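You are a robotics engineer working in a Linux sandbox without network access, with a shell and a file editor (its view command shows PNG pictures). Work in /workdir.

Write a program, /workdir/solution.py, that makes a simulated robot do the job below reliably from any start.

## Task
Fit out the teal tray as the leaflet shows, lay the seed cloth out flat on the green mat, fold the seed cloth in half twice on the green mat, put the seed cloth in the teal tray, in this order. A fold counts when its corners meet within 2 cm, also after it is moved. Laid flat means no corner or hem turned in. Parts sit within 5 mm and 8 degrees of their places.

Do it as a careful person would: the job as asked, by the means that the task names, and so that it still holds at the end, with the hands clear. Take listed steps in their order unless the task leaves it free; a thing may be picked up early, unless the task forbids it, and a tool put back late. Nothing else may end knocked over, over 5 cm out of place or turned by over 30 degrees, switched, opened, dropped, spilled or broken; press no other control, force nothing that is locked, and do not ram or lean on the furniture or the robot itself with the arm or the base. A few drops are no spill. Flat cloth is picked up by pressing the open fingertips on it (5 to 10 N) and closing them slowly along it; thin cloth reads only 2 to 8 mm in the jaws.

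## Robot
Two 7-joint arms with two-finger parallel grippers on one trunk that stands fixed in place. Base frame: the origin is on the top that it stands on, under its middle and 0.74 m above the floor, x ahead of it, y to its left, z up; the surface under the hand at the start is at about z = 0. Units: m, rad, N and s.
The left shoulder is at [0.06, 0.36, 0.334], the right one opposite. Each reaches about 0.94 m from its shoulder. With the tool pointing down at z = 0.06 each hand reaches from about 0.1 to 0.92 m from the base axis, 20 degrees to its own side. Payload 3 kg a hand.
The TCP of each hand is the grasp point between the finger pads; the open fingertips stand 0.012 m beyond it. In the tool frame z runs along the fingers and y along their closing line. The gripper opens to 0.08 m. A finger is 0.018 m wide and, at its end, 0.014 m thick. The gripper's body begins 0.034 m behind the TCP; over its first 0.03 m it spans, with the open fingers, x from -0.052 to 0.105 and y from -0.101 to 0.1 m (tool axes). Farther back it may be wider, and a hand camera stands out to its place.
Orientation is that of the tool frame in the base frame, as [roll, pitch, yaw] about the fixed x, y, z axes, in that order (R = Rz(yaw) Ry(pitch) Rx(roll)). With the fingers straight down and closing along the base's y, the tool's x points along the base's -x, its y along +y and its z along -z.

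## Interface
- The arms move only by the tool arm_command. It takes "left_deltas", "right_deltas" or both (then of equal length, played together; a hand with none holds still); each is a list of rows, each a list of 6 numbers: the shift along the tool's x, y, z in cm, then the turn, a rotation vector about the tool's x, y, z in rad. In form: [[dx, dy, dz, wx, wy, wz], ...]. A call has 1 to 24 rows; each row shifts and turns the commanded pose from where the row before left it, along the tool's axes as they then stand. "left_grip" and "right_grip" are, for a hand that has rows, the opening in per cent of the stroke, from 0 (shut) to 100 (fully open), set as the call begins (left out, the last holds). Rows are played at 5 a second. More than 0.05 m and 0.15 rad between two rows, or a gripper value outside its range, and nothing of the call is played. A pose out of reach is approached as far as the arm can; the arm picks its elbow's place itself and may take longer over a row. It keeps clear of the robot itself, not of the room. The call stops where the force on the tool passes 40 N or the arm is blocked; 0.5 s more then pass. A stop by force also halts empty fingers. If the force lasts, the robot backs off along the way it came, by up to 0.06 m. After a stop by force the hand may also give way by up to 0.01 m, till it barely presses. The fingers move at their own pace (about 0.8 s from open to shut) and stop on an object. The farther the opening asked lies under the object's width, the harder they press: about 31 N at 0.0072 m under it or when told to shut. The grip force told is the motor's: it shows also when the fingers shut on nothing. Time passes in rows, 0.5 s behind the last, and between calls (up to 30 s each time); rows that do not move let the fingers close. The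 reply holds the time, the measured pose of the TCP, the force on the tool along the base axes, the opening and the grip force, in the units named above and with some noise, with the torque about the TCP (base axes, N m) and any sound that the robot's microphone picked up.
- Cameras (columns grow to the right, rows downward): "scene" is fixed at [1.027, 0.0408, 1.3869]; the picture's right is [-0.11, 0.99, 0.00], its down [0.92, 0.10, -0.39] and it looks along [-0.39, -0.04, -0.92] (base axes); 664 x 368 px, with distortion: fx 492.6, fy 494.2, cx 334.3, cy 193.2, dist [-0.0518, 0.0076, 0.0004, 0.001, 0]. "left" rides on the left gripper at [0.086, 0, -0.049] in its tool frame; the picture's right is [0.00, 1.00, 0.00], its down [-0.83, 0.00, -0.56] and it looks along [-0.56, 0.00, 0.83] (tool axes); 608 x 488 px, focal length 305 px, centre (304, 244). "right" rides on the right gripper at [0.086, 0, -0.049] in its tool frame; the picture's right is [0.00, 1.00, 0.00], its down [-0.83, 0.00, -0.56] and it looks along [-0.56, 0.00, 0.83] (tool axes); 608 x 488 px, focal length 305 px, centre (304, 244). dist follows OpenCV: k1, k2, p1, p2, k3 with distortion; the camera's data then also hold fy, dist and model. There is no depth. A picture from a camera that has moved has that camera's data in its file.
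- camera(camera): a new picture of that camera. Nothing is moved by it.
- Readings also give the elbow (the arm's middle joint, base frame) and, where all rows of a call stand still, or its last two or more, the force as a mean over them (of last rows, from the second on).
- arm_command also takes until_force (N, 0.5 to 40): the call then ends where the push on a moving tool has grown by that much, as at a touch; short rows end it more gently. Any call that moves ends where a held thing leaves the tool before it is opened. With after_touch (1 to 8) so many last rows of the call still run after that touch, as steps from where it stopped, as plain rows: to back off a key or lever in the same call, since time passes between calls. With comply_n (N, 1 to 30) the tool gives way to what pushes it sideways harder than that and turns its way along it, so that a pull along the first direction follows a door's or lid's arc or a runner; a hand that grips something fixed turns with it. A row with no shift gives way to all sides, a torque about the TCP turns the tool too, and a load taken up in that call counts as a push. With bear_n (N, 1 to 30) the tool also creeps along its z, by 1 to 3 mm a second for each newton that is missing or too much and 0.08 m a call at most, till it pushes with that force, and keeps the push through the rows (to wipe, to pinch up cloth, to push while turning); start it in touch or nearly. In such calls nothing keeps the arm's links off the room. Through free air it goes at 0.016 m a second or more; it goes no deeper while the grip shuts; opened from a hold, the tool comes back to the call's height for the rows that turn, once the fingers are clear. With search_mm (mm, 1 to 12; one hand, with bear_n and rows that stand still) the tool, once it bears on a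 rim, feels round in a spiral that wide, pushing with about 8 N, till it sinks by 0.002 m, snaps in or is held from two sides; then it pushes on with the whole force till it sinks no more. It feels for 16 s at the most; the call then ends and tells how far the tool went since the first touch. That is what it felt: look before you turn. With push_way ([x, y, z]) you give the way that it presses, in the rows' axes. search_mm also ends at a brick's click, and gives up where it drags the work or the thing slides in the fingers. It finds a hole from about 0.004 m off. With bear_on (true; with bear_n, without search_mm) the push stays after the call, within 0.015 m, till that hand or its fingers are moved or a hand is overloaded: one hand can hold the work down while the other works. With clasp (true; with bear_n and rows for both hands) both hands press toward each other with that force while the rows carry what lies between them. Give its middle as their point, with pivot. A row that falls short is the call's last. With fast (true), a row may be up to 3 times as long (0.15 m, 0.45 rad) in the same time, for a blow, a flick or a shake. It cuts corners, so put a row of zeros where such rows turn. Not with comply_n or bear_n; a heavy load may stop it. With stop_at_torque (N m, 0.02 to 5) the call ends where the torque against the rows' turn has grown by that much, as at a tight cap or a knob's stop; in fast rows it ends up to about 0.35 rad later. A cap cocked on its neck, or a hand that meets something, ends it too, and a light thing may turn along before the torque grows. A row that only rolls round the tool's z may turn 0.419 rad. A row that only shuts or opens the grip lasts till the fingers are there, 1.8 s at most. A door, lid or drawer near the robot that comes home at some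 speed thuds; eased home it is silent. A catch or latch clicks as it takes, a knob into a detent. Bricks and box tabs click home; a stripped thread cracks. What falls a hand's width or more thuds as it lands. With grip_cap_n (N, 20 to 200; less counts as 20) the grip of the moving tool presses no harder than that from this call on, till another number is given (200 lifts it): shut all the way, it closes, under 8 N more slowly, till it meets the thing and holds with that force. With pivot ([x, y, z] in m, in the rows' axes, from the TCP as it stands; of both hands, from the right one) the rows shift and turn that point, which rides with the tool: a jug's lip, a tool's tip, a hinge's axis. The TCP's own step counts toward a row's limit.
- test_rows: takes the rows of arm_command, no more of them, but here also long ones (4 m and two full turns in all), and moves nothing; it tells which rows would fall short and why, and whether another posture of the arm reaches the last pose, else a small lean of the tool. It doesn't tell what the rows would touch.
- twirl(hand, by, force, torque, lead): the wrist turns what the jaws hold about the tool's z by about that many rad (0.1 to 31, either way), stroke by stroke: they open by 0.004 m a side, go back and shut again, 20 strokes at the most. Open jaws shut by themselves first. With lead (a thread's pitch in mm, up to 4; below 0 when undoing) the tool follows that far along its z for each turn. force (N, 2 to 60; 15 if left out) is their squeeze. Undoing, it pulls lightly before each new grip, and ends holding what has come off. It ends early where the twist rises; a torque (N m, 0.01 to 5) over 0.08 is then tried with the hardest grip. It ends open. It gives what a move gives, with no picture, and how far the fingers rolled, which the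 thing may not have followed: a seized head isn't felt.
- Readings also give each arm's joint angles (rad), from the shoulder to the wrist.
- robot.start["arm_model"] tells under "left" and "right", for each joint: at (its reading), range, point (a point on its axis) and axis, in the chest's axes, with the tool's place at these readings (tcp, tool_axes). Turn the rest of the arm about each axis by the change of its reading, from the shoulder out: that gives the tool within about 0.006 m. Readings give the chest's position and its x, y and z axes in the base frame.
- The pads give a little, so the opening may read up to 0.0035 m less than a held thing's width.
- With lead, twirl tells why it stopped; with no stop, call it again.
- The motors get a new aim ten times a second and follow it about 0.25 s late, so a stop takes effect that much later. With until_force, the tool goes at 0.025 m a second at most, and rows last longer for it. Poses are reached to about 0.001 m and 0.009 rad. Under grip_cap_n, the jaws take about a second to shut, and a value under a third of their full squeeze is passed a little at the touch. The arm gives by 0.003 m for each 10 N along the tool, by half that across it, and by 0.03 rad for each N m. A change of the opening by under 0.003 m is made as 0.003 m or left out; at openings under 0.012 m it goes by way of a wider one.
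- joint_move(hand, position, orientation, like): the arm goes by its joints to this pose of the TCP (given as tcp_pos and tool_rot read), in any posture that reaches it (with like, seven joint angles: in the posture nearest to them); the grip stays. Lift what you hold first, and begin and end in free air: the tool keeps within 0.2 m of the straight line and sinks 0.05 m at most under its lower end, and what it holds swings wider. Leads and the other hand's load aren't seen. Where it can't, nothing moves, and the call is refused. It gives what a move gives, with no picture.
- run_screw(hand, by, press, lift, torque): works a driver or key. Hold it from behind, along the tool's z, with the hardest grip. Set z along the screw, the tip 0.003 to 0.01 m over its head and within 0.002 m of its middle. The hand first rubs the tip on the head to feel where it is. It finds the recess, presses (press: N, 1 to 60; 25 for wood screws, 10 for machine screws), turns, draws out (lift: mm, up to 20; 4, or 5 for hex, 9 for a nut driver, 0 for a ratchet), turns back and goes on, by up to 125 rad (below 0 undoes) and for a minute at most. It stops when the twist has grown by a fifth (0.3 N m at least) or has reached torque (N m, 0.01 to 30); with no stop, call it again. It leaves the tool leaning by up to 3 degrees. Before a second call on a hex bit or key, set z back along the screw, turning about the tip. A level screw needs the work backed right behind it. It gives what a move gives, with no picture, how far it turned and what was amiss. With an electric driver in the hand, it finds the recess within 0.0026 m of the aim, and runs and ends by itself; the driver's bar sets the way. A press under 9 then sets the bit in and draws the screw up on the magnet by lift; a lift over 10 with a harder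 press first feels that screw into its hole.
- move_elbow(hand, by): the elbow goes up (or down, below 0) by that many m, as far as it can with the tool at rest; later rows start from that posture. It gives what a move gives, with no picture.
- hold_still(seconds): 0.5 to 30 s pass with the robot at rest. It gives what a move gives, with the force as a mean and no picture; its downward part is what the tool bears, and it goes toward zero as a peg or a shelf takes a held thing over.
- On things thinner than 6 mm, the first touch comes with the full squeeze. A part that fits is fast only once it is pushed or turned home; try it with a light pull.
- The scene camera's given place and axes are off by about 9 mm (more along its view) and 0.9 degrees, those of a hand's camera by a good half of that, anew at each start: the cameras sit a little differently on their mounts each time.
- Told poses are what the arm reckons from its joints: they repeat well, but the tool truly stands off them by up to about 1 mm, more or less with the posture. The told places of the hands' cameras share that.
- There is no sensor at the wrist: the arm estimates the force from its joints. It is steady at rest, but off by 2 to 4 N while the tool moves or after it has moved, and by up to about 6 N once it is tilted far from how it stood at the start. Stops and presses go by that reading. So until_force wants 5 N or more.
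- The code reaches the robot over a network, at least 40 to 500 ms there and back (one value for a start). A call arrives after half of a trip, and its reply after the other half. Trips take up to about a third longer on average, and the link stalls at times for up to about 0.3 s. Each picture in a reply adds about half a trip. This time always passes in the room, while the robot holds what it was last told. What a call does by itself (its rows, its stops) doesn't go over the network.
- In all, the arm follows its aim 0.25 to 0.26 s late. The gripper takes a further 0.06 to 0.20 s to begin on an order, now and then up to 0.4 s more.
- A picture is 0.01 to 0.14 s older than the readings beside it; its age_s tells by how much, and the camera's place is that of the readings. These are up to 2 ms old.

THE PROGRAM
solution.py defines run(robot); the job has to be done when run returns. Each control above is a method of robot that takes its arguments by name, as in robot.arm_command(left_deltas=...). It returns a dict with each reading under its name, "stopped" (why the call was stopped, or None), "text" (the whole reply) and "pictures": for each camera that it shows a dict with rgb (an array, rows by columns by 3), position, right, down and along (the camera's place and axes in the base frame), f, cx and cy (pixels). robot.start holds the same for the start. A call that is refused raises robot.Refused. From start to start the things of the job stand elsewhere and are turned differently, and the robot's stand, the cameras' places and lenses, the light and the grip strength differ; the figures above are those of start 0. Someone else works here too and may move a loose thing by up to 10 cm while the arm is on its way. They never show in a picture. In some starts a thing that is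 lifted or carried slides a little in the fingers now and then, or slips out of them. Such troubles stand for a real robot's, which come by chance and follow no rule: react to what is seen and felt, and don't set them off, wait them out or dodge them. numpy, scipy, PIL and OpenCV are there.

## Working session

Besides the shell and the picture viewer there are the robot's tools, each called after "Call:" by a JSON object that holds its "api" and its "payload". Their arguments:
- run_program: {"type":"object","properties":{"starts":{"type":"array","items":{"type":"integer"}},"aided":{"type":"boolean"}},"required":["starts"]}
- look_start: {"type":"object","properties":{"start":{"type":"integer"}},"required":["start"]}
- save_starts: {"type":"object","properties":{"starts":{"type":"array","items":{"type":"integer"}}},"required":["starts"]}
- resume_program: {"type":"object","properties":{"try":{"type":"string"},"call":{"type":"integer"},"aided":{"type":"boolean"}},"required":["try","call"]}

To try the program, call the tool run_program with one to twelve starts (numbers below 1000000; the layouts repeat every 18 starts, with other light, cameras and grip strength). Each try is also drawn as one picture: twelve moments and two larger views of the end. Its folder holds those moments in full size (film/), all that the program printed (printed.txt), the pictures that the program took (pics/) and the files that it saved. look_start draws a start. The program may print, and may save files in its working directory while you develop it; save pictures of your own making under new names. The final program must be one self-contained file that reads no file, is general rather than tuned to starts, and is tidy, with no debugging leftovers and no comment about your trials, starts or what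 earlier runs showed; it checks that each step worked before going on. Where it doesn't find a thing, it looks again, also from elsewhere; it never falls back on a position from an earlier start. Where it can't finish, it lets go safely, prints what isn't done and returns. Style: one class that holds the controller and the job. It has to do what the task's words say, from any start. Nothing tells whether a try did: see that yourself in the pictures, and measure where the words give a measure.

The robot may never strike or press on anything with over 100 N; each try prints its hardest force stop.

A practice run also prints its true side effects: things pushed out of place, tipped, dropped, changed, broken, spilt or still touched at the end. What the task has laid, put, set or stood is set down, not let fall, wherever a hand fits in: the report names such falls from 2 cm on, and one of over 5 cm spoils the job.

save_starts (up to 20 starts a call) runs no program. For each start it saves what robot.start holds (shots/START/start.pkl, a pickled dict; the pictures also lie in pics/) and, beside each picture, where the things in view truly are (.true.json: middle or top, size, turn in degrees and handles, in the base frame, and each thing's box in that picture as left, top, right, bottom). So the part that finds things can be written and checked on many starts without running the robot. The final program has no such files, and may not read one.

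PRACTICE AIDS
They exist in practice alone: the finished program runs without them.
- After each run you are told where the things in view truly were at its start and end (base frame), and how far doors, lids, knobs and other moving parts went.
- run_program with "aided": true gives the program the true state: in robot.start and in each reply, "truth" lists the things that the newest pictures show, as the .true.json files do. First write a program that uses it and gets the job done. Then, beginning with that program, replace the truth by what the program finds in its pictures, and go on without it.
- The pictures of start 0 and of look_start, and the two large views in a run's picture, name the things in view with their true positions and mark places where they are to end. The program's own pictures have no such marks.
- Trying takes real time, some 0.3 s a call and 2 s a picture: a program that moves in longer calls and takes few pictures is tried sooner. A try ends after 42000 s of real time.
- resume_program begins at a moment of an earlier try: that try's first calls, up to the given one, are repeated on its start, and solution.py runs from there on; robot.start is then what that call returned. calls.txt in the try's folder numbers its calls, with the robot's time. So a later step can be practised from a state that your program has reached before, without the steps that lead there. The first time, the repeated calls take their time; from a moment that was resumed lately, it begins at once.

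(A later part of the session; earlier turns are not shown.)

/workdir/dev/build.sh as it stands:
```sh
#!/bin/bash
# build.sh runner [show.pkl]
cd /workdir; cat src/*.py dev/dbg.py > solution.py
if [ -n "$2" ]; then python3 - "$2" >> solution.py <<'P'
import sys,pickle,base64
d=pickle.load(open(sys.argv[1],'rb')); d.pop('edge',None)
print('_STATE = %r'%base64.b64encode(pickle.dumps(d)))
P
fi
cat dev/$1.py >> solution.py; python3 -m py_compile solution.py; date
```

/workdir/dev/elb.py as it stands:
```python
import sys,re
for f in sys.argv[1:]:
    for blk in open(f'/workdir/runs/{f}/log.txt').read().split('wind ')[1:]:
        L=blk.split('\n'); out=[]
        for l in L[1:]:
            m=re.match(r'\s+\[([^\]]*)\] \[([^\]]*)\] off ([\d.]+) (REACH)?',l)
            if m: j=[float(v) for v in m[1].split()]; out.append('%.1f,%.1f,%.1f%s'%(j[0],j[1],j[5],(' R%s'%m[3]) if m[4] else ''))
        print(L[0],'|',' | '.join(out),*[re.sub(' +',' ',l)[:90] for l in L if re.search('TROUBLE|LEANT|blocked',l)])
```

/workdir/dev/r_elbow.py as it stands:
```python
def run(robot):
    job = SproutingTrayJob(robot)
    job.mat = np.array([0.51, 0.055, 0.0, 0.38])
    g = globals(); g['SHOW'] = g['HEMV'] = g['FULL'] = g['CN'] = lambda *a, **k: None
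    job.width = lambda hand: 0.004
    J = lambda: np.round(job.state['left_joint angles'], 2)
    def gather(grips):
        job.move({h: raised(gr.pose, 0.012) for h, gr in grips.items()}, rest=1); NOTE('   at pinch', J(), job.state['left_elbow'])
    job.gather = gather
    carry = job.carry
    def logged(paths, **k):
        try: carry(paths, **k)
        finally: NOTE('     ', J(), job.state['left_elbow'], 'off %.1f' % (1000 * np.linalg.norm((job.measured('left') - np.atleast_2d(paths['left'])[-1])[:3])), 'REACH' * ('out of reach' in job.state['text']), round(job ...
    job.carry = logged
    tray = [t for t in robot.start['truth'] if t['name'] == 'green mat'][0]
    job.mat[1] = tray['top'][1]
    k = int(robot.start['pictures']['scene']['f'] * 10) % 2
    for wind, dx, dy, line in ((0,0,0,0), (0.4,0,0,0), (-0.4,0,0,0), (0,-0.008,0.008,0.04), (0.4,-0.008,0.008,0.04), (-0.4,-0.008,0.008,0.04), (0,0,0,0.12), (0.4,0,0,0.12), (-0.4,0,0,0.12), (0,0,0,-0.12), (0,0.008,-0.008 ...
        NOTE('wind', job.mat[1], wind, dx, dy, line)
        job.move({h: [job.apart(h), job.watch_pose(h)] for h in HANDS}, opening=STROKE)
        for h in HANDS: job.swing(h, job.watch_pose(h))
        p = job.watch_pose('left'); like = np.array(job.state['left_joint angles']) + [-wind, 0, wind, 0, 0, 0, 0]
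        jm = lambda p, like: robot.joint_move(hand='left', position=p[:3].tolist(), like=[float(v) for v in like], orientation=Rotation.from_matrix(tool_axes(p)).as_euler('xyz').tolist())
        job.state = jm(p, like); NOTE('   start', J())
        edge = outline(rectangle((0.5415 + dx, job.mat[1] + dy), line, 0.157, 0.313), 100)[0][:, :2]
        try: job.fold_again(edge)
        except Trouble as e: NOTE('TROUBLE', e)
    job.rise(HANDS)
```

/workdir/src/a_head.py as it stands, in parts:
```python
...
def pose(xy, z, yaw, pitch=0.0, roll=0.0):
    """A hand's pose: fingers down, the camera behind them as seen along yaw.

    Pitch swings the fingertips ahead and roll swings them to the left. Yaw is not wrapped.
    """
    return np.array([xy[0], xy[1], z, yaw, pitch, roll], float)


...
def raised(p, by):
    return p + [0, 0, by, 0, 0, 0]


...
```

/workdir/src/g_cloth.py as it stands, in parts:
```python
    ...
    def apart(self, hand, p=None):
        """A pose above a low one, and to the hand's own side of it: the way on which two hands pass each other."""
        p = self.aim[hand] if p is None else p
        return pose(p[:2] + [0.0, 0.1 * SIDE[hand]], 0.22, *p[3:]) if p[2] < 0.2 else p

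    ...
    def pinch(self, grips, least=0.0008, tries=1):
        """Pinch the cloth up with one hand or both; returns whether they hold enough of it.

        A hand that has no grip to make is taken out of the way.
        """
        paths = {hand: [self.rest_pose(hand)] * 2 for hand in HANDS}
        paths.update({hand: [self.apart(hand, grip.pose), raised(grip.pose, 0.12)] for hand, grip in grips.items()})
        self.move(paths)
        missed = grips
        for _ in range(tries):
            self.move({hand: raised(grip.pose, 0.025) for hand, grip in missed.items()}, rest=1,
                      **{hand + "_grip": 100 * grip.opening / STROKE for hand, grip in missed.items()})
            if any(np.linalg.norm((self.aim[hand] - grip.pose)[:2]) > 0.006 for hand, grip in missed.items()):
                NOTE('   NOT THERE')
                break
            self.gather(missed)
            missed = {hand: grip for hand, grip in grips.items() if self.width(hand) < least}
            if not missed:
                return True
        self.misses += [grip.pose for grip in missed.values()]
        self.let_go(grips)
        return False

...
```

Call:
{"api": "run_program", "payload": {"starts": [17,2,0,5], "aided": true}}

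```text
start 17: the program ran to its end; ended at 639 s after 285 calls; force stops 0; side effects: none; picture: runs/152_start17/film.png
truly, at the start (base frame, m): teal tray middle [0.522, 0.37, 0.016], turned 86.0 degrees; bamboo lath middle [0.461, -0.39, 0.012], turned -86.0 degrees; bamboo lath middle [0.539, -0.297, 0.022], turned 95.0 degrees; bamboo lath middle [0.535, -0.243, 0.022], turned 95.0 degrees; bamboo lath middle [0.529, -0.156, 0.006], turned -85.0 degrees; white seed label middle [0.366, -0.255, 0.049], turned 95.0 degrees; seed cloth middle [0.513, 0.03, 0.025], its own corners [[0.621, 0.017, 0.031], [0.548, 0.04, 0.001], [0.424, 0.037, 0.001], [0.541, 0.002, 0.033]], 15% lying open; green mat top [0.51, 0.055, 0.0], turned 90.0 degrees; teal tray top [0.529, 0.37, 0.016], turned 86.0 degrees; parts board middle [0.507, -0.273, 0.014], turned 95.0 degrees; leaflet middle [0.189, 0.063, 0.133], turned 84.0 degrees
truly, at the end (base frame, m): teal tray middle [0.522, 0.37, 0.016], turned 86.0 degrees; bamboo lath middle [0.461, -0.39, 0.012], turned -86.0 degrees; bamboo lath middle [0.539, -0.297, 0.022], turned 95.0 degrees; bamboo lath middle [0.535, -0.243, 0.022], turned 95.0 degrees; bamboo lath middle [0.529, -0.156, 0.006], turned -85.0 degrees; seed cloth middle [0.676, -0.016, -0.009], its own corners [[0.531, 0.093, 0.01], [0.735, -0.026, -0.082], [0.725, 0.029, -0.126], [0.735, -0.005, 0.007]], 29% lying open; green mat top [0.51, 0.055, 0.0], turned 90.0 degrees; teal tray top [0.529, 0.37, 0.016], turned 86.0 degrees; parts board middle [0.507, -0.273, 0.014], turned 95.0 degrees; leaflet middle [0.189, 0.063, 0.133], turned 84.0 degrees

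start 2: the program ran to its end; ended at 691 s after 285 calls; force stops 0; side effects: none; picture: runs/152_start2/film.png
truly, at the start (base frame, m): teal tray middle [0.536, 0.38, 0.016], turned 88.0 degrees; bamboo lath middle [0.459, -0.391, 0.006], turned -82.0 degrees; bamboo lath middle [0.56, -0.287, 0.022], turned 90.0 degrees; bamboo lath middle [0.56, -0.233, 0.022], turned 90.0 degrees; bamboo lath middle [0.537, -0.169, 0.022], turned -90.0 degrees; white seed label middle [0.391, -0.23, 0.049], turned 90.0 degrees; seed cloth middle [0.506, 0.066, 0.024], its own corners [[0.611, 0.073, 0.005], [0.519, 0.092, 0.001], [0.425, 0.088, 0.001], [0.503, 0.024, 0.001]], 16% lying open; green mat top [0.51, 0.055, 0.0], turned 90.0 degrees; teal tray top [0.542, 0.38, 0.016], turned 88.0 degrees; parts board middle [0.53, -0.26, 0.014], turned 90.0 degrees
truly, at the end (base frame, m): teal tray middle [0.536, 0.38, 0.016], turned 88.0 degrees; bamboo lath middle [0.459, -0.391, 0.006], turned -82.0 degrees; bamboo lath middle [0.56, -0.287, 0.022], turned 90.0 degrees; bamboo lath middle [0.56, -0.233, 0.022], turned 90.0 degrees; bamboo lath middle [0.537, -0.169, 0.022], turned -90.0 degrees; seed cloth middle [0.467, 0.056, 0.013], its own corners [[0.521, 0.099, 0.04], [0.483, 0.098, 0.001], [0.37, 0.057, 0.001], [0.479, 0.023, 0.002]], 21% lying open; green mat top [0.51, 0.055, 0.0], turned 90.0 degrees; teal tray top [0.542, 0.38, 0.016], turned 88.0 degrees; parts board middle [0.53, -0.26, 0.014], turned 90.0 degrees; leaflet middle [0.208, 0.024, 0.133], turned 82.0 degrees

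start 0: the program ran to its end; ended at 615 s after 289 calls; force stops 0; side effects: none; picture: runs/152_start0/film.png
truly, at the start (base frame, m): teal tray middle [0.513, 0.325, 0.016], turned 94.0 degrees; bamboo lath middle [0.463, -0.451, 0.012], turned 130.0 degrees; bamboo lath middle [0.539, -0.345, 0.022], turned 89.0 degrees; bamboo lath middle [0.54, -0.291, 0.022], turned 89.0 degrees; bamboo lath middle [0.484, -0.207, 0.01], turned -92.0 degrees; seed cloth middle [0.461, -0.041, 0.025], its own corners [[0.562, -0.03, 0.008], [0.491, -0.025, 0.001], [0.372, -0.034, 0.001], [0.482, -0.079, 0.03]], 14% lying open; green mat top [0.51, 0.005, 0.0], turned 90.0 degrees; teal tray top [0.519, 0.325, 0.016], turned 94.0 degrees; parts board middle [0.51, -0.318, 0.014], turned 89.0 degrees; leaflet middle [0.202, 0.034, 0.133], turned 77.0 degrees
truly, at the end (base frame, m): teal tray middle [0.513, 0.325, 0.016], turned 94.0 degrees; bamboo lath middle [0.463, -0.451, 0.012], turned 130.0 degrees; bamboo lath middle [0.539, -0.345, 0.022], turned 89.0 degrees; bamboo lath middle [0.54, -0.291, 0.022], turned 89.0 degrees; bamboo lath middle [0.484, -0.207, 0.01], turned -92.0 degrees; white seed label middle [0.371, -0.285, 0.049], turned 89.0 degrees; seed cloth middle [0.455, -0.039, 0.015], its own corners [[0.564, -0.034, 0.011], [0.491, -0.022, 0.001], [0.357, -0.039, 0.001], [0.49, -0.069, 0.045]], 17% lying open; green mat top [0.51, 0.005, 0.0], turned 90.0 degrees; teal tray top [0.519, 0.325, 0.016], turned 94.0 degrees; parts board middle [0.51, -0.318, 0.014], turned 89.0 degrees; leaflet middle [0.202, 0.034, 0.133], turned 77.0 degrees

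start 5: the program ran to its end; ended at 598 s after 289 calls; force stops 0; side effects: none; picture: runs/152_start5/film.png
truly, at the start (base frame, m): teal tray middle [0.509, 0.225, 0.016], turned 83.0 degrees; bamboo lath middle [0.424, -0.535, 0.011], turned 61.0 degrees; bamboo lath middle [0.519, -0.441, 0.022], turned 84.0 degrees; bamboo lath middle [0.525, -0.387, 0.022], turned 84.0 degrees; bamboo lath middle [0.422, -0.312, 0.019], turned -98.0 degrees; white seed label middle [0.357, -0.366, 0.049], turned 84.0 degrees; seed cloth middle [0.474, -0.092, 0.021], its own corners [[0.575, -0.084, 0.012], [0.502, -0.07, 0.001], [0.387, -0.08, 0.001], [0.489, -0.13, 0.001]], 17% lying open; green mat top [0.51, -0.095, 0.0], turned 90.0 degrees; teal tray top [0.515, 0.224, 0.016], turned 83.0 degrees; parts board middle [0.492, -0.411, 0.014], turned 84.0 degrees
truly, at the end (base frame, m): teal tray middle [0.509, 0.225, 0.016], turned 83.0 degrees; bamboo lath middle [0.424, -0.535, 0.011], turned 61.0 degrees; bamboo lath middle [0.519, -0.441, 0.022], turned 84.0 degrees; bamboo lath middle [0.525, -0.387, 0.022], turned 84.0 degrees; bamboo lath middle [0.422, -0.312, 0.019], turned -98.0 degrees; seed cloth middle [0.476, -0.097, 0.014], its own corners [[0.577, -0.071, 0.015], [0.505, -0.07, 0.001], [0.384, -0.088, 0.001], [0.478, -0.136, 0.001]], 18% lying open; green mat top [0.51, -0.095, 0.0], turned 90.0 degrees; teal tray top [0.515, 0.224, 0.016], turned 83.0 degrees; parts board middle [0.492, -0.411, 0.014], turned 84.0 degrees; leaflet middle [0.183, -0.076, 0.133], turned 94.0 degrees
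```

```bash
cd /workdir && python3 dev/elb.py 152_start17 152_start2 152_start0 152_start5; grep -hE "SHORT|LEANT" runs/152_*/log.txt | cut -c1-300 | head -12
```

```text
0.055 0 0 0 0 | -0.3,0.6,0.7 | -0.8,0.4,0.5 | -0.8,1.1,0.9 | -0.6,1.3,0.7 | -0.8,1.1,0.4
0.055 0.4 0 0 0 | -0.3,0.6,0.7 | -0.7,0.4,0.5 | -0.8,1.1,0.9 | -0.5,1.3,0.7 | -0.8,1.1,0.4
0.055 -0.4 0 0 0 | 1.4,0.6,-0.1 | 0.7,0.1,0.2 | -0.1,0.4,0.6 | -0.1,0.9,0.4 | -0.2,0.7,-0.1
0.055 0 -0.008 0.008 0.04 | -0.5,0.7,0.8 | -0.9,0.6,0.7 | -0.9,1.2,1.0 | -0.6,1.4,0.7 | -0.8,1.2,0.5
0.055 0.4 -0.008 0.008 0.04 | -1.6,-0.6,-0.1 | -1.6,-0.1,0.1 | -2.3,-0.2,0.4 R55.4 TROUBLE a hand could not get to its place
0.055 -0.4 -0.008 0.008 0.04 | 1.4,0.6,-0.1 | 0.8,0.1,0.2 | 0.0,0.4,0.7 | -0.0,0.9,0.4 | -0.2,0.7,-0.1
0.055 0 0 0 0.12 | 1.2,0.5,0.1 | 0.6,0.1,0.2 | -0.1,0.4,0.6 | -0.1,0.9,0.4 | -0.2,0.7,-0.1
0.055 0.4 0 0 0.12 | -0.5,0.9,1.0 | -0.9,0.9,0.9 | -0.9,1.3,1.1 | -0.6,1.5,0.8 | -0.9,1.3,0.6
0.055 -0.4 0 0 0.12 | 1.2,0.5,0.1 | 0.6,0.1,0.2 | -0.2,0.4,0.6 | -0.1,0.9,0.4 | -0.2,0.7,-0.1
0.055 0 0 0 -0.12 | -0.1,0.5,0.4 | -0.4,0.2,0.3 | -0.8,0.9,0.8 | -0.5,1.2,0.6 | -0.6,0.9,0.2
0.055 0 0.008 -0.008 -0.04 | -0.0,0.5,0.5 | -0.3,0.2,0.3 | -0.8,0.9,0.8 | -0.5,1.2,0.6 | -0.6,0.9,0.2
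0.055 0.0 0.015 0.008 0.0 | -0.1,0.5,0.5 | -0.5,0.2,0.3 | -0.8,1.0,0.8 | -0.5,1.2,0.6 | -0.6,0.9,0.2
0.055 0 0 0 0 | -0.3,0.6,0.7 | -0.8,0.4,0.5 | -0.8,1.1,0.9 | -0.6,1.3,0.7 | -0.8,1.1,0.4
0.055 0.4 0 0 0 | -0.3,0.6,0.7 | -0.7,0.4,0.5 | -0.8,1.1,0.9 | -0.5,1.3,0.7 | -0.8,1.1,0.4
0.055 -0.4 0 0 0 | 1.4,0.6,-0.1 | 0.7,0.1,0.2 | -0.1,0.4,0.6 | -0.0,0.9,0.4 | -0.2,0.7,-0.1
0.055 0 -0.008 0.008 0.04 | -0.5,0.7,0.8 | -0.9,0.6,0.7 | -0.9,1.2,1.0 | -0.6,1.4,0.8 | -0.8,1.2,0.5
0.055 0.4 -0.008 0.008 0.04 | -1.6,-0.6,-0.2 | -1.6,-0.1,0.1 | -2.3,-0.2,0.4 R58.7 TROUBLE a hand could not get to its place
0.055 -0.4 -0.008 0.008 0.04 | 1.4,0.6,-0.1 | 0.7,0.1,0.2 | 0.0,0.4,0.7 | -0.0,0.9,0.4 | -0.2,0.7,-0.1
0.055 0 0 0 0.12 | 1.2,0.5,0.1 | 0.6,0.1,0.2 | -0.1,0.4,0.6 | -0.1,0.9,0.4 | -0.2,0.7,-0.1
0.055 0.4 0 0 0.12 | -0.5,0.9,1.0 | -0.9,0.9,0.9 | -0.9,1.3,1.1 | -0.6,1.5,0.8 | -0.9,1.3,0.7
0.055 -0.4 0 0 0.12 | 1.1,0.5,0.1 | 0.6,0.1,0.2 | -0.1,0.4,0.6 | -0.1,0.9,0.4 | -0.2,0.7,-0.1
0.055 0 0 0 -0.12 | -0.1,0.5,0.4 | -0.4,0.2,0.3 | -0.8,0.9,0.8 | -0.5,1.2,0.6 | -0.6,0.9,0.2
0.055 0 0.008 -0.008 -0.04 | -0.0,0.5,0.5 | -0.3,0.2,0.3 | -0.8,0.9,0.8 | -0.5,1.2,0.6 | -0.6,0.9,0.2
0.055 0.0 0.015 0.008 0.0 | -0.1,0.5,0.5 | -0.5,0.2,0.3 | -0.8,1.0,0.8 | -0.5,1.2,0.6 | -0.6,0.9,0.2
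0.005 0 0 0 0 | 0.5,0.5,0.4 | 0.2,0.2,0.3 | -0.6,0.8,0.7 | -0.2,1.1,0.5 | -0.2,0.7,-0.0
0.005 0.4 0 0 0 | 0.0,0.6,0.6 | -0.4,0.3,0.5 | -0.7,1.0,0.8 | -0.4,1.3,0.6 | -0.5,1.0,0.3
0.005 -0.4 0 0 0 | 0.9,0.5,0.2 | 0.5,0.2,0.3 | -0.4,0.6,0.6 | -0.1,1.0,0.4 | -0.1,0.7,-0.1
0.005 0 -0.008 0.008 0.04 | 0.9,0.4,0.2 | 0.5,0.2,0.2 | -0.3,0.6,0.6 | -0.1,1.0,0.4 | -0.1,0.7,-0.1
0.005 0.4 -0.008 0.008 0.04 | -0.3,0.8,0.9 | -0.7,0.7,0.8 | -0.8,1.2,1.0 | -0.5,1.4,0.8 | -0.7,1.2,0.6
0.005 -0.4 -0.008 0.008 0.04 | 0.9,0.4,0.2 | 0.5,0.2,0.2 | -0.3,0.6,0.6 | -0.1,1.0,0.4 | -0.1,0.7,-0.1
0.005 0 0 0 0.12 | 0.7,0.5,0.4 | 0.3,0.2,0.3 | -0.5,0.7,0.6 | -0.2,1.0,0.4 | -0.1,0.7,-0.0
0.005 0.4 0 0 0.12 | 0.7,0.5,0.4 | 0.3,0.2,0.3 | -0.5,0.7,0.6 | -0.2,1.0,0.4 | -0.1,0.7,-0.0
0.005 -0.4 0 0 0.12 | 0.9,0.5,0.3 | 0.5,0.2,0.3 | -0.4,0.6,0.6 | -0.1,1.0,0.4 | -0.1,0.7,-0.1
0.005 0 0 0 -0.12 | 0.5,0.5,0.3 | 0.1,0.2,0.3 | -0.6,0.8,0.7 | -0.2,1.1,0.5 | -0.2,0.8,0.0
0.005 0 0.008 -0.008 -0.04 | 0.5,0.5,0.3 | 0.2,0.2,0.3 | -0.6,0.8,0.7 | -0.2,1.1,0.5 | -0.2,0.7,-0.0
0.005 0.0 0.015 0.008 0.0 | 0.5,0.5,0.3 | 0.2,0.2,0.3 | -0.6,0.7,0.7 | -0.2,1.1,0.5 | -0.2,0.7,-0.0
-0.095 0 0 0 0 | 0.9,0.6,0.4 | 0.5,0.3,0.3 | -0.2,0.8,0.7 | 0.0,1.1,0.5 | 0.1,0.8,0.0
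-0.095 0.4 0 0 0 | 0.7,0.6,0.5 | 0.3,0.3,0.4 | -0.3,0.8,0.7 | -0.0,1.2,0.6 | 0.0,0.8,0.1
-0.095 -0.4 0 0 0 | 1.3,0.6,0.2 | 0.9,0.3,0.3 | 0.0,0.6,0.6 | 0.2,1.1,0.5 | 0.2,0.7,-0.0
-0.095 0 -0.008 0.008 0.04 | 0.9,0.6,0.4 | 0.5,0.2,0.3 | -0.2,0.7,0.7 | 0.1,1.1,0.5 | 0.1,0.8,0.0
-0.095 0.4 -0.008 0.008 0.04 | 0.6,0.6,0.6 | 0.2,0.3,0.4 | -0.3,0.9,0.7 | -0.1,1.2,0.6 | -0.0,0.9,0.1
-0.095 -0.4 -0.008 0.008 0.04 | 1.3,0.6,0.2 | 0.8,0.2,0.3 | -0.0,0.6,0.6 | 0.2,1.1,0.5 | 0.2,0.7,-0.0
-0.095 0 0 0 0.12 | 0.9,0.6,0.5 | 0.5,0.3,0.3 | -0.2,0.7,0.7 | 0.1,1.1,0.5 | 0.1,0.8,0.0
-0.095 0.4 0 0 0.12 | 0.7,0.6,0.6 | 0.2,0.3,0.4 | -0.3,0.9,0.7 | -0.0,1.2,0.6 | -0.0,0.8,0.1
-0.095 -0.4 0 0 0.12 | 1.3,0.6,0.3 | 0.8,0.3,0.3 | -0.0,0.6,0.6 | 0.2,1.1,0.5 | 0.2,0.8,-0.0
-0.095 0 0 0 -0.12 | 1.1,0.6,0.2 | 0.6,0.3,0.3 | -0.1,0.7,0.6 | 0.1,1.1,0.5 | 0.2,0.8,0.0
-0.095 0 0.008 -0.008 -0.04 | 1.0,0.6,0.3 | 0.6,0.3,0.3 | -0.1,0.7,0.6 | 0.1,1.1,0.5 | 0.2,0.8,0.0
-0.095 0.0 0.015 0.008 0.0 | 1.0,0.6,0.3 | 0.5,0.3,0.3 | -0.2,0.7,0.7 | 0.1,1.1,0.5 | 0.2,0.8,0.0
 262.4 SHORT left [ 0.63   0.114  0.183 -1.571  0.38   0.   ] off 55 [-2.34 -0.22  2.8   2.29  0.77  0.42 -1.28] [0.1819, 0.2741, 0.6251]  || left hand out of reach, approached as far as the arm can: row 11 (row 11: the arm would meet the other arm; short by 0.009 m and 0.087 rad) left joints allow 
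 279.0 SHORT left [ 0.63   0.114  0.183 -1.571  0.38   0.   ] off 59 [-2.31 -0.22  2.78  2.31  0.77  0.4  -1.23] [0.1778, 0.2729, 0.6261]  || left hand out of reach, approached as far as the arm can: row 10 (row 10: the arm would meet the other arm; short by 0.004 m and 0.035 rad) left joints allow 
 279.0 SHORT right [ 0.63  -0.004  0.175  1.571  0.3    0.   ] off 10 [ 0.42  0.57  0.11  1.7   0.31  0.9  -1.74] [0.275, -0.2548, 0.5571]  || left hand out of reach, approached as far as the arm can: row 10 (row 10: the arm would meet the other arm; short by 0.004 m and 0.035 rad) left joints allow
```

```bash
cd /workdir && python3 - <<'P'
s=open('src/g_cloth.py').read()
old="""        paths.update({hand: [self.apart(hand, grip.pose), raised(grip.pose, 0.12)] for hand, grip in grips.items()})
"""
new="""        paths.update({hand: [self.apart(hand, pose(grip.pose, 0.0, grip.pose[3])), raised(grip.pose, 0.12)] for hand, grip in grips.items()})
"""
assert old in s
open('src/g_cloth.py','w').write(s.replace(old,new))
s=open('dev/r_elbow.py').read()
i=s.index("    for wind, dx"); j=s.index("\n",i)
s=s[:i]+"    for wind, dx, dy, line in ((0,0,0,0), (0.55,0,0,0), (-0.55,0,0,0), (0,-0.008,0.008,0.04), (0.4,-0.008,0.008,0.04), (-0.4,-0.008,0.008,0.04), (0.55,-0.015,0.015,0.0), (-0.55,-0.015,0.015,0.0), (0.2,-0.015,0.015,0.12), (0.55,-0.01,0.01,0.12), (0.55,-0.01,0.01,-0.12), (-0.55,-0.01,0.01,-0.12)):"+s[j:]
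open('dev/r_elbow.py','w').write(s)
P
dev/build.sh r_elbow
```

```text
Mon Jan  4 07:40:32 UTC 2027
```

Call:
{"api": "run_program", "payload": {"starts": [17], "aided": true}}

```text
start 17: the program ran to its end; ended at 663 s after 289 calls; force stops 0; side effects: none; picture: runs/153_start17/film.png
truly, at the start (base frame, m): teal tray middle [0.522, 0.37, 0.016], turned 86.0 degrees; bamboo lath middle [0.461, -0.39, 0.012], turned -86.0 degrees; bamboo lath middle [0.539, -0.297, 0.022], turned 95.0 degrees; bamboo lath middle [0.535, -0.243, 0.022], turned 95.0 degrees; bamboo lath middle [0.529, -0.156, 0.006], turned -85.0 degrees; white seed label middle [0.366, -0.255, 0.049], turned 95.0 degrees; seed cloth middle [0.513, 0.03, 0.025], its own corners [[0.621, 0.017, 0.031], [0.548, 0.04, 0.001], [0.424, 0.037, 0.001], [0.541, 0.002, 0.033]], 15% lying open; green mat top [0.51, 0.055, 0.0], turned 90.0 degrees; teal tray top [0.529, 0.37, 0.016], turned 86.0 degrees; parts board middle [0.507, -0.273, 0.014], turned 95.0 degrees; leaflet middle [0.189, 0.063, 0.133], turned 84.0 degrees
truly, at the end (base frame, m): teal tray middle [0.522, 0.37, 0.016], turned 86.0 degrees; bamboo lath middle [0.461, -0.39, 0.012], turned -86.0 degrees; bamboo lath middle [0.539, -0.297, 0.022], turned 95.0 degrees; bamboo lath middle [0.535, -0.243, 0.022], turned 95.0 degrees; bamboo lath middle [0.529, -0.156, 0.006], turned -85.0 degrees; seed cloth middle [0.677, -0.015, -0.01], its own corners [[0.75, 0.067, -0.096], [0.733, -0.054, -0.12], [0.652, 0.062, 0.01], [0.675, -0.056, 0.008]], 28% lying open; green mat top [0.51, 0.055, 0.0], turned 90.0 degrees; teal tray top [0.529, 0.37, 0.016], turned 86.0 degrees; parts board middle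 [0.507, -0.273, 0.014], turned 95.0 degrees; leaflet middle [0.189, 0.063, 0.133], turned 84.0 degrees
```

```bash
cd /workdir && python3 dev/elb.py 153_start17; grep -hE "SHORT|LEANT" runs/153_*/log.txt | cut -c1-300 | head -12
```

```text
0.055 0 0 0 0 | 1.4,0.6,-0.1 | 0.7,0.1,0.2 | -0.1,0.4,0.6 | 0.0,0.9,0.4 | -0.2,0.7,-0.1
0.055 0.55 0 0 0 | -0.3,0.6,0.7 | -0.8,0.4,0.5 | -0.9,1.1,0.9 | -0.5,1.3,0.7 | -0.8,1.1,0.4
0.055 -0.55 0 0 0 | 1.5,0.6,-0.1 | 0.8,0.1,0.2 | -0.1,0.4,0.6 | -0.1,0.9,0.4 | -0.2,0.7,-0.1
0.055 0 -0.008 0.008 0.04 | 1.4,0.6,-0.1 | 0.8,0.1,0.2 | 0.0,0.4,0.7 | -0.0,0.9,0.4 | -0.2,0.7,-0.1
0.055 0.4 -0.008 0.008 0.04 | 1.4,0.6,-0.1 | 0.8,0.1,0.2 | -0.1,0.4,0.6 | -0.1,0.9,0.4 | -0.2,0.7,-0.1
0.055 -0.4 -0.008 0.008 0.04 | 1.5,0.6,-0.1 | 0.8,0.1,0.2 | 0.1,0.4,0.7 | -0.1,0.9,0.4 | -0.2,0.7,-0.1
0.055 0.55 -0.015 0.015 0.0 | -0.5,0.7,0.8 | -0.9,0.6,0.6 | -0.9,1.2,0.9 | -0.6,1.4,0.7 | -0.8,1.2,0.5
0.055 -0.55 -0.015 0.015 0.0 | 1.6,0.6,-0.2 | 0.9,0.1,0.2 | -0.1,0.4,0.6 | -0.1,0.9,0.4 | -0.2,0.7,-0.1
0.055 0.2 -0.015 0.015 0.12 | 1.4,0.5,0.0 | 0.8,0.1,0.2 | 0.1,0.4,0.7 | -0.1,0.9,0.4 | -0.2,0.7,-0.1
0.055 0.55 -0.01 0.01 0.12 | 1.3,0.5,0.1 | 0.8,0.1,0.2 | -0.1,0.4,0.6 | -0.1,0.9,0.4 | -0.2,0.7,-0.1
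0.055 0.55 -0.01 0.01 -0.12 | -0.2,0.5,0.5 | -0.6,0.2,0.3 | -0.8,1.0,0.8 | -0.5,1.2,0.6 | -0.7,1.0,0.3
0.055 -0.55 -0.01 0.01 -0.12 | 1.6,0.6,-0.3 | 0.9,0.1,0.2 | -0.1,0.4,0.6 | -0.1,0.9,0.4 | -0.2,0.7,-0.1
```

```bash
cd /workdir && python3 dev/final.py && cp solution.py dev/old/final_154.py && ls runs | sed 's/.*_start//' | sort -n | uniq | tail -12 | tr '\n' ' '; ls shots | sort -n | tail -5 | tr '\n' ' '; grep -nE "NOTE|LOG\(|SHOW|truth|open\(|pickle" solution.py | grep -v is_open | head; cat dev/t_flatpics.py; cat dev/mont.py
```

```text
2093 lines; longest 155
108 109 110 111 112 113 114 115 116 117 118 119 13 14 15 16 17 import sys,glob,json,cv2,numpy as np
run=sys.argv[1]
def cream(f):
    i=cv2.imread(f); h=cv2.cvtColor(i,cv2.COLOR_BGR2HSV)
    g=((h[...,0]>45)&(h[...,0]<84)&(h[...,1]>40))
    return g.mean()
flat=[];end=[];f2=[]
for d in sorted(glob.glob('runs/%s_start*'%run),key=lambda d:int(d.split('start')[1])):
    fs=sorted(glob.glob(d+'/pics/*_left.json'),key=lambda f:int(f.split('/')[-1].split('_')[0]))
    w=[f for f in fs if abs(json.load(open(f))['position'][2]-0.41)<0.012]
    print(d,[(f.split('/')[-1].split('_')[0],round(cream(f[:-4]+'png'),2)) for f in w[-40:]])
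    flat.append(w[-4][:-4]+'png'); end.append(fs[-1][:-4]+'png'); f2.append(w[-2][:-4]+'png')
open('/tmp/flat.txt','w').write(' '.join(flat)); open('/tmp/end.txt','w').write(' '.join(end)); open('/tmp/f2.txt','w').write(' '.join(f2))
import sys,cv2,numpy as np
out=sys.argv[1]; cols=int(sys.argv[2]); sc=float(sys.argv[3])
ims=[]
for f in sys.argv[4:]:
    i=cv2.imread(f)
    i=cv2.resize(i,None,fx=sc,fy=sc,interpolation=cv2.INTER_CUBIC if sc>1 else cv2.INTER_AREA)
    cv2.putText(i,'/'.join(f.split('/')[-3:]).replace('/pics','').replace('.png',''),(3,14),0,0.5,(0,0,255),1)
    ims.append(i)
H=max(i.shape[0] for i in ims);W=max(i.shape[1] for i in ims)
rows=(len(ims)+cols-1)//cols
M=np.zeros((rows*H,cols*W,3),np.uint8)
for k,i in enumerate(ims): M[k//cols*H:k//cols*H+i.shape[0],k%cols*W:k%cols*W+i.shape[1]]=i
cv2.imwrite(out,M)
```

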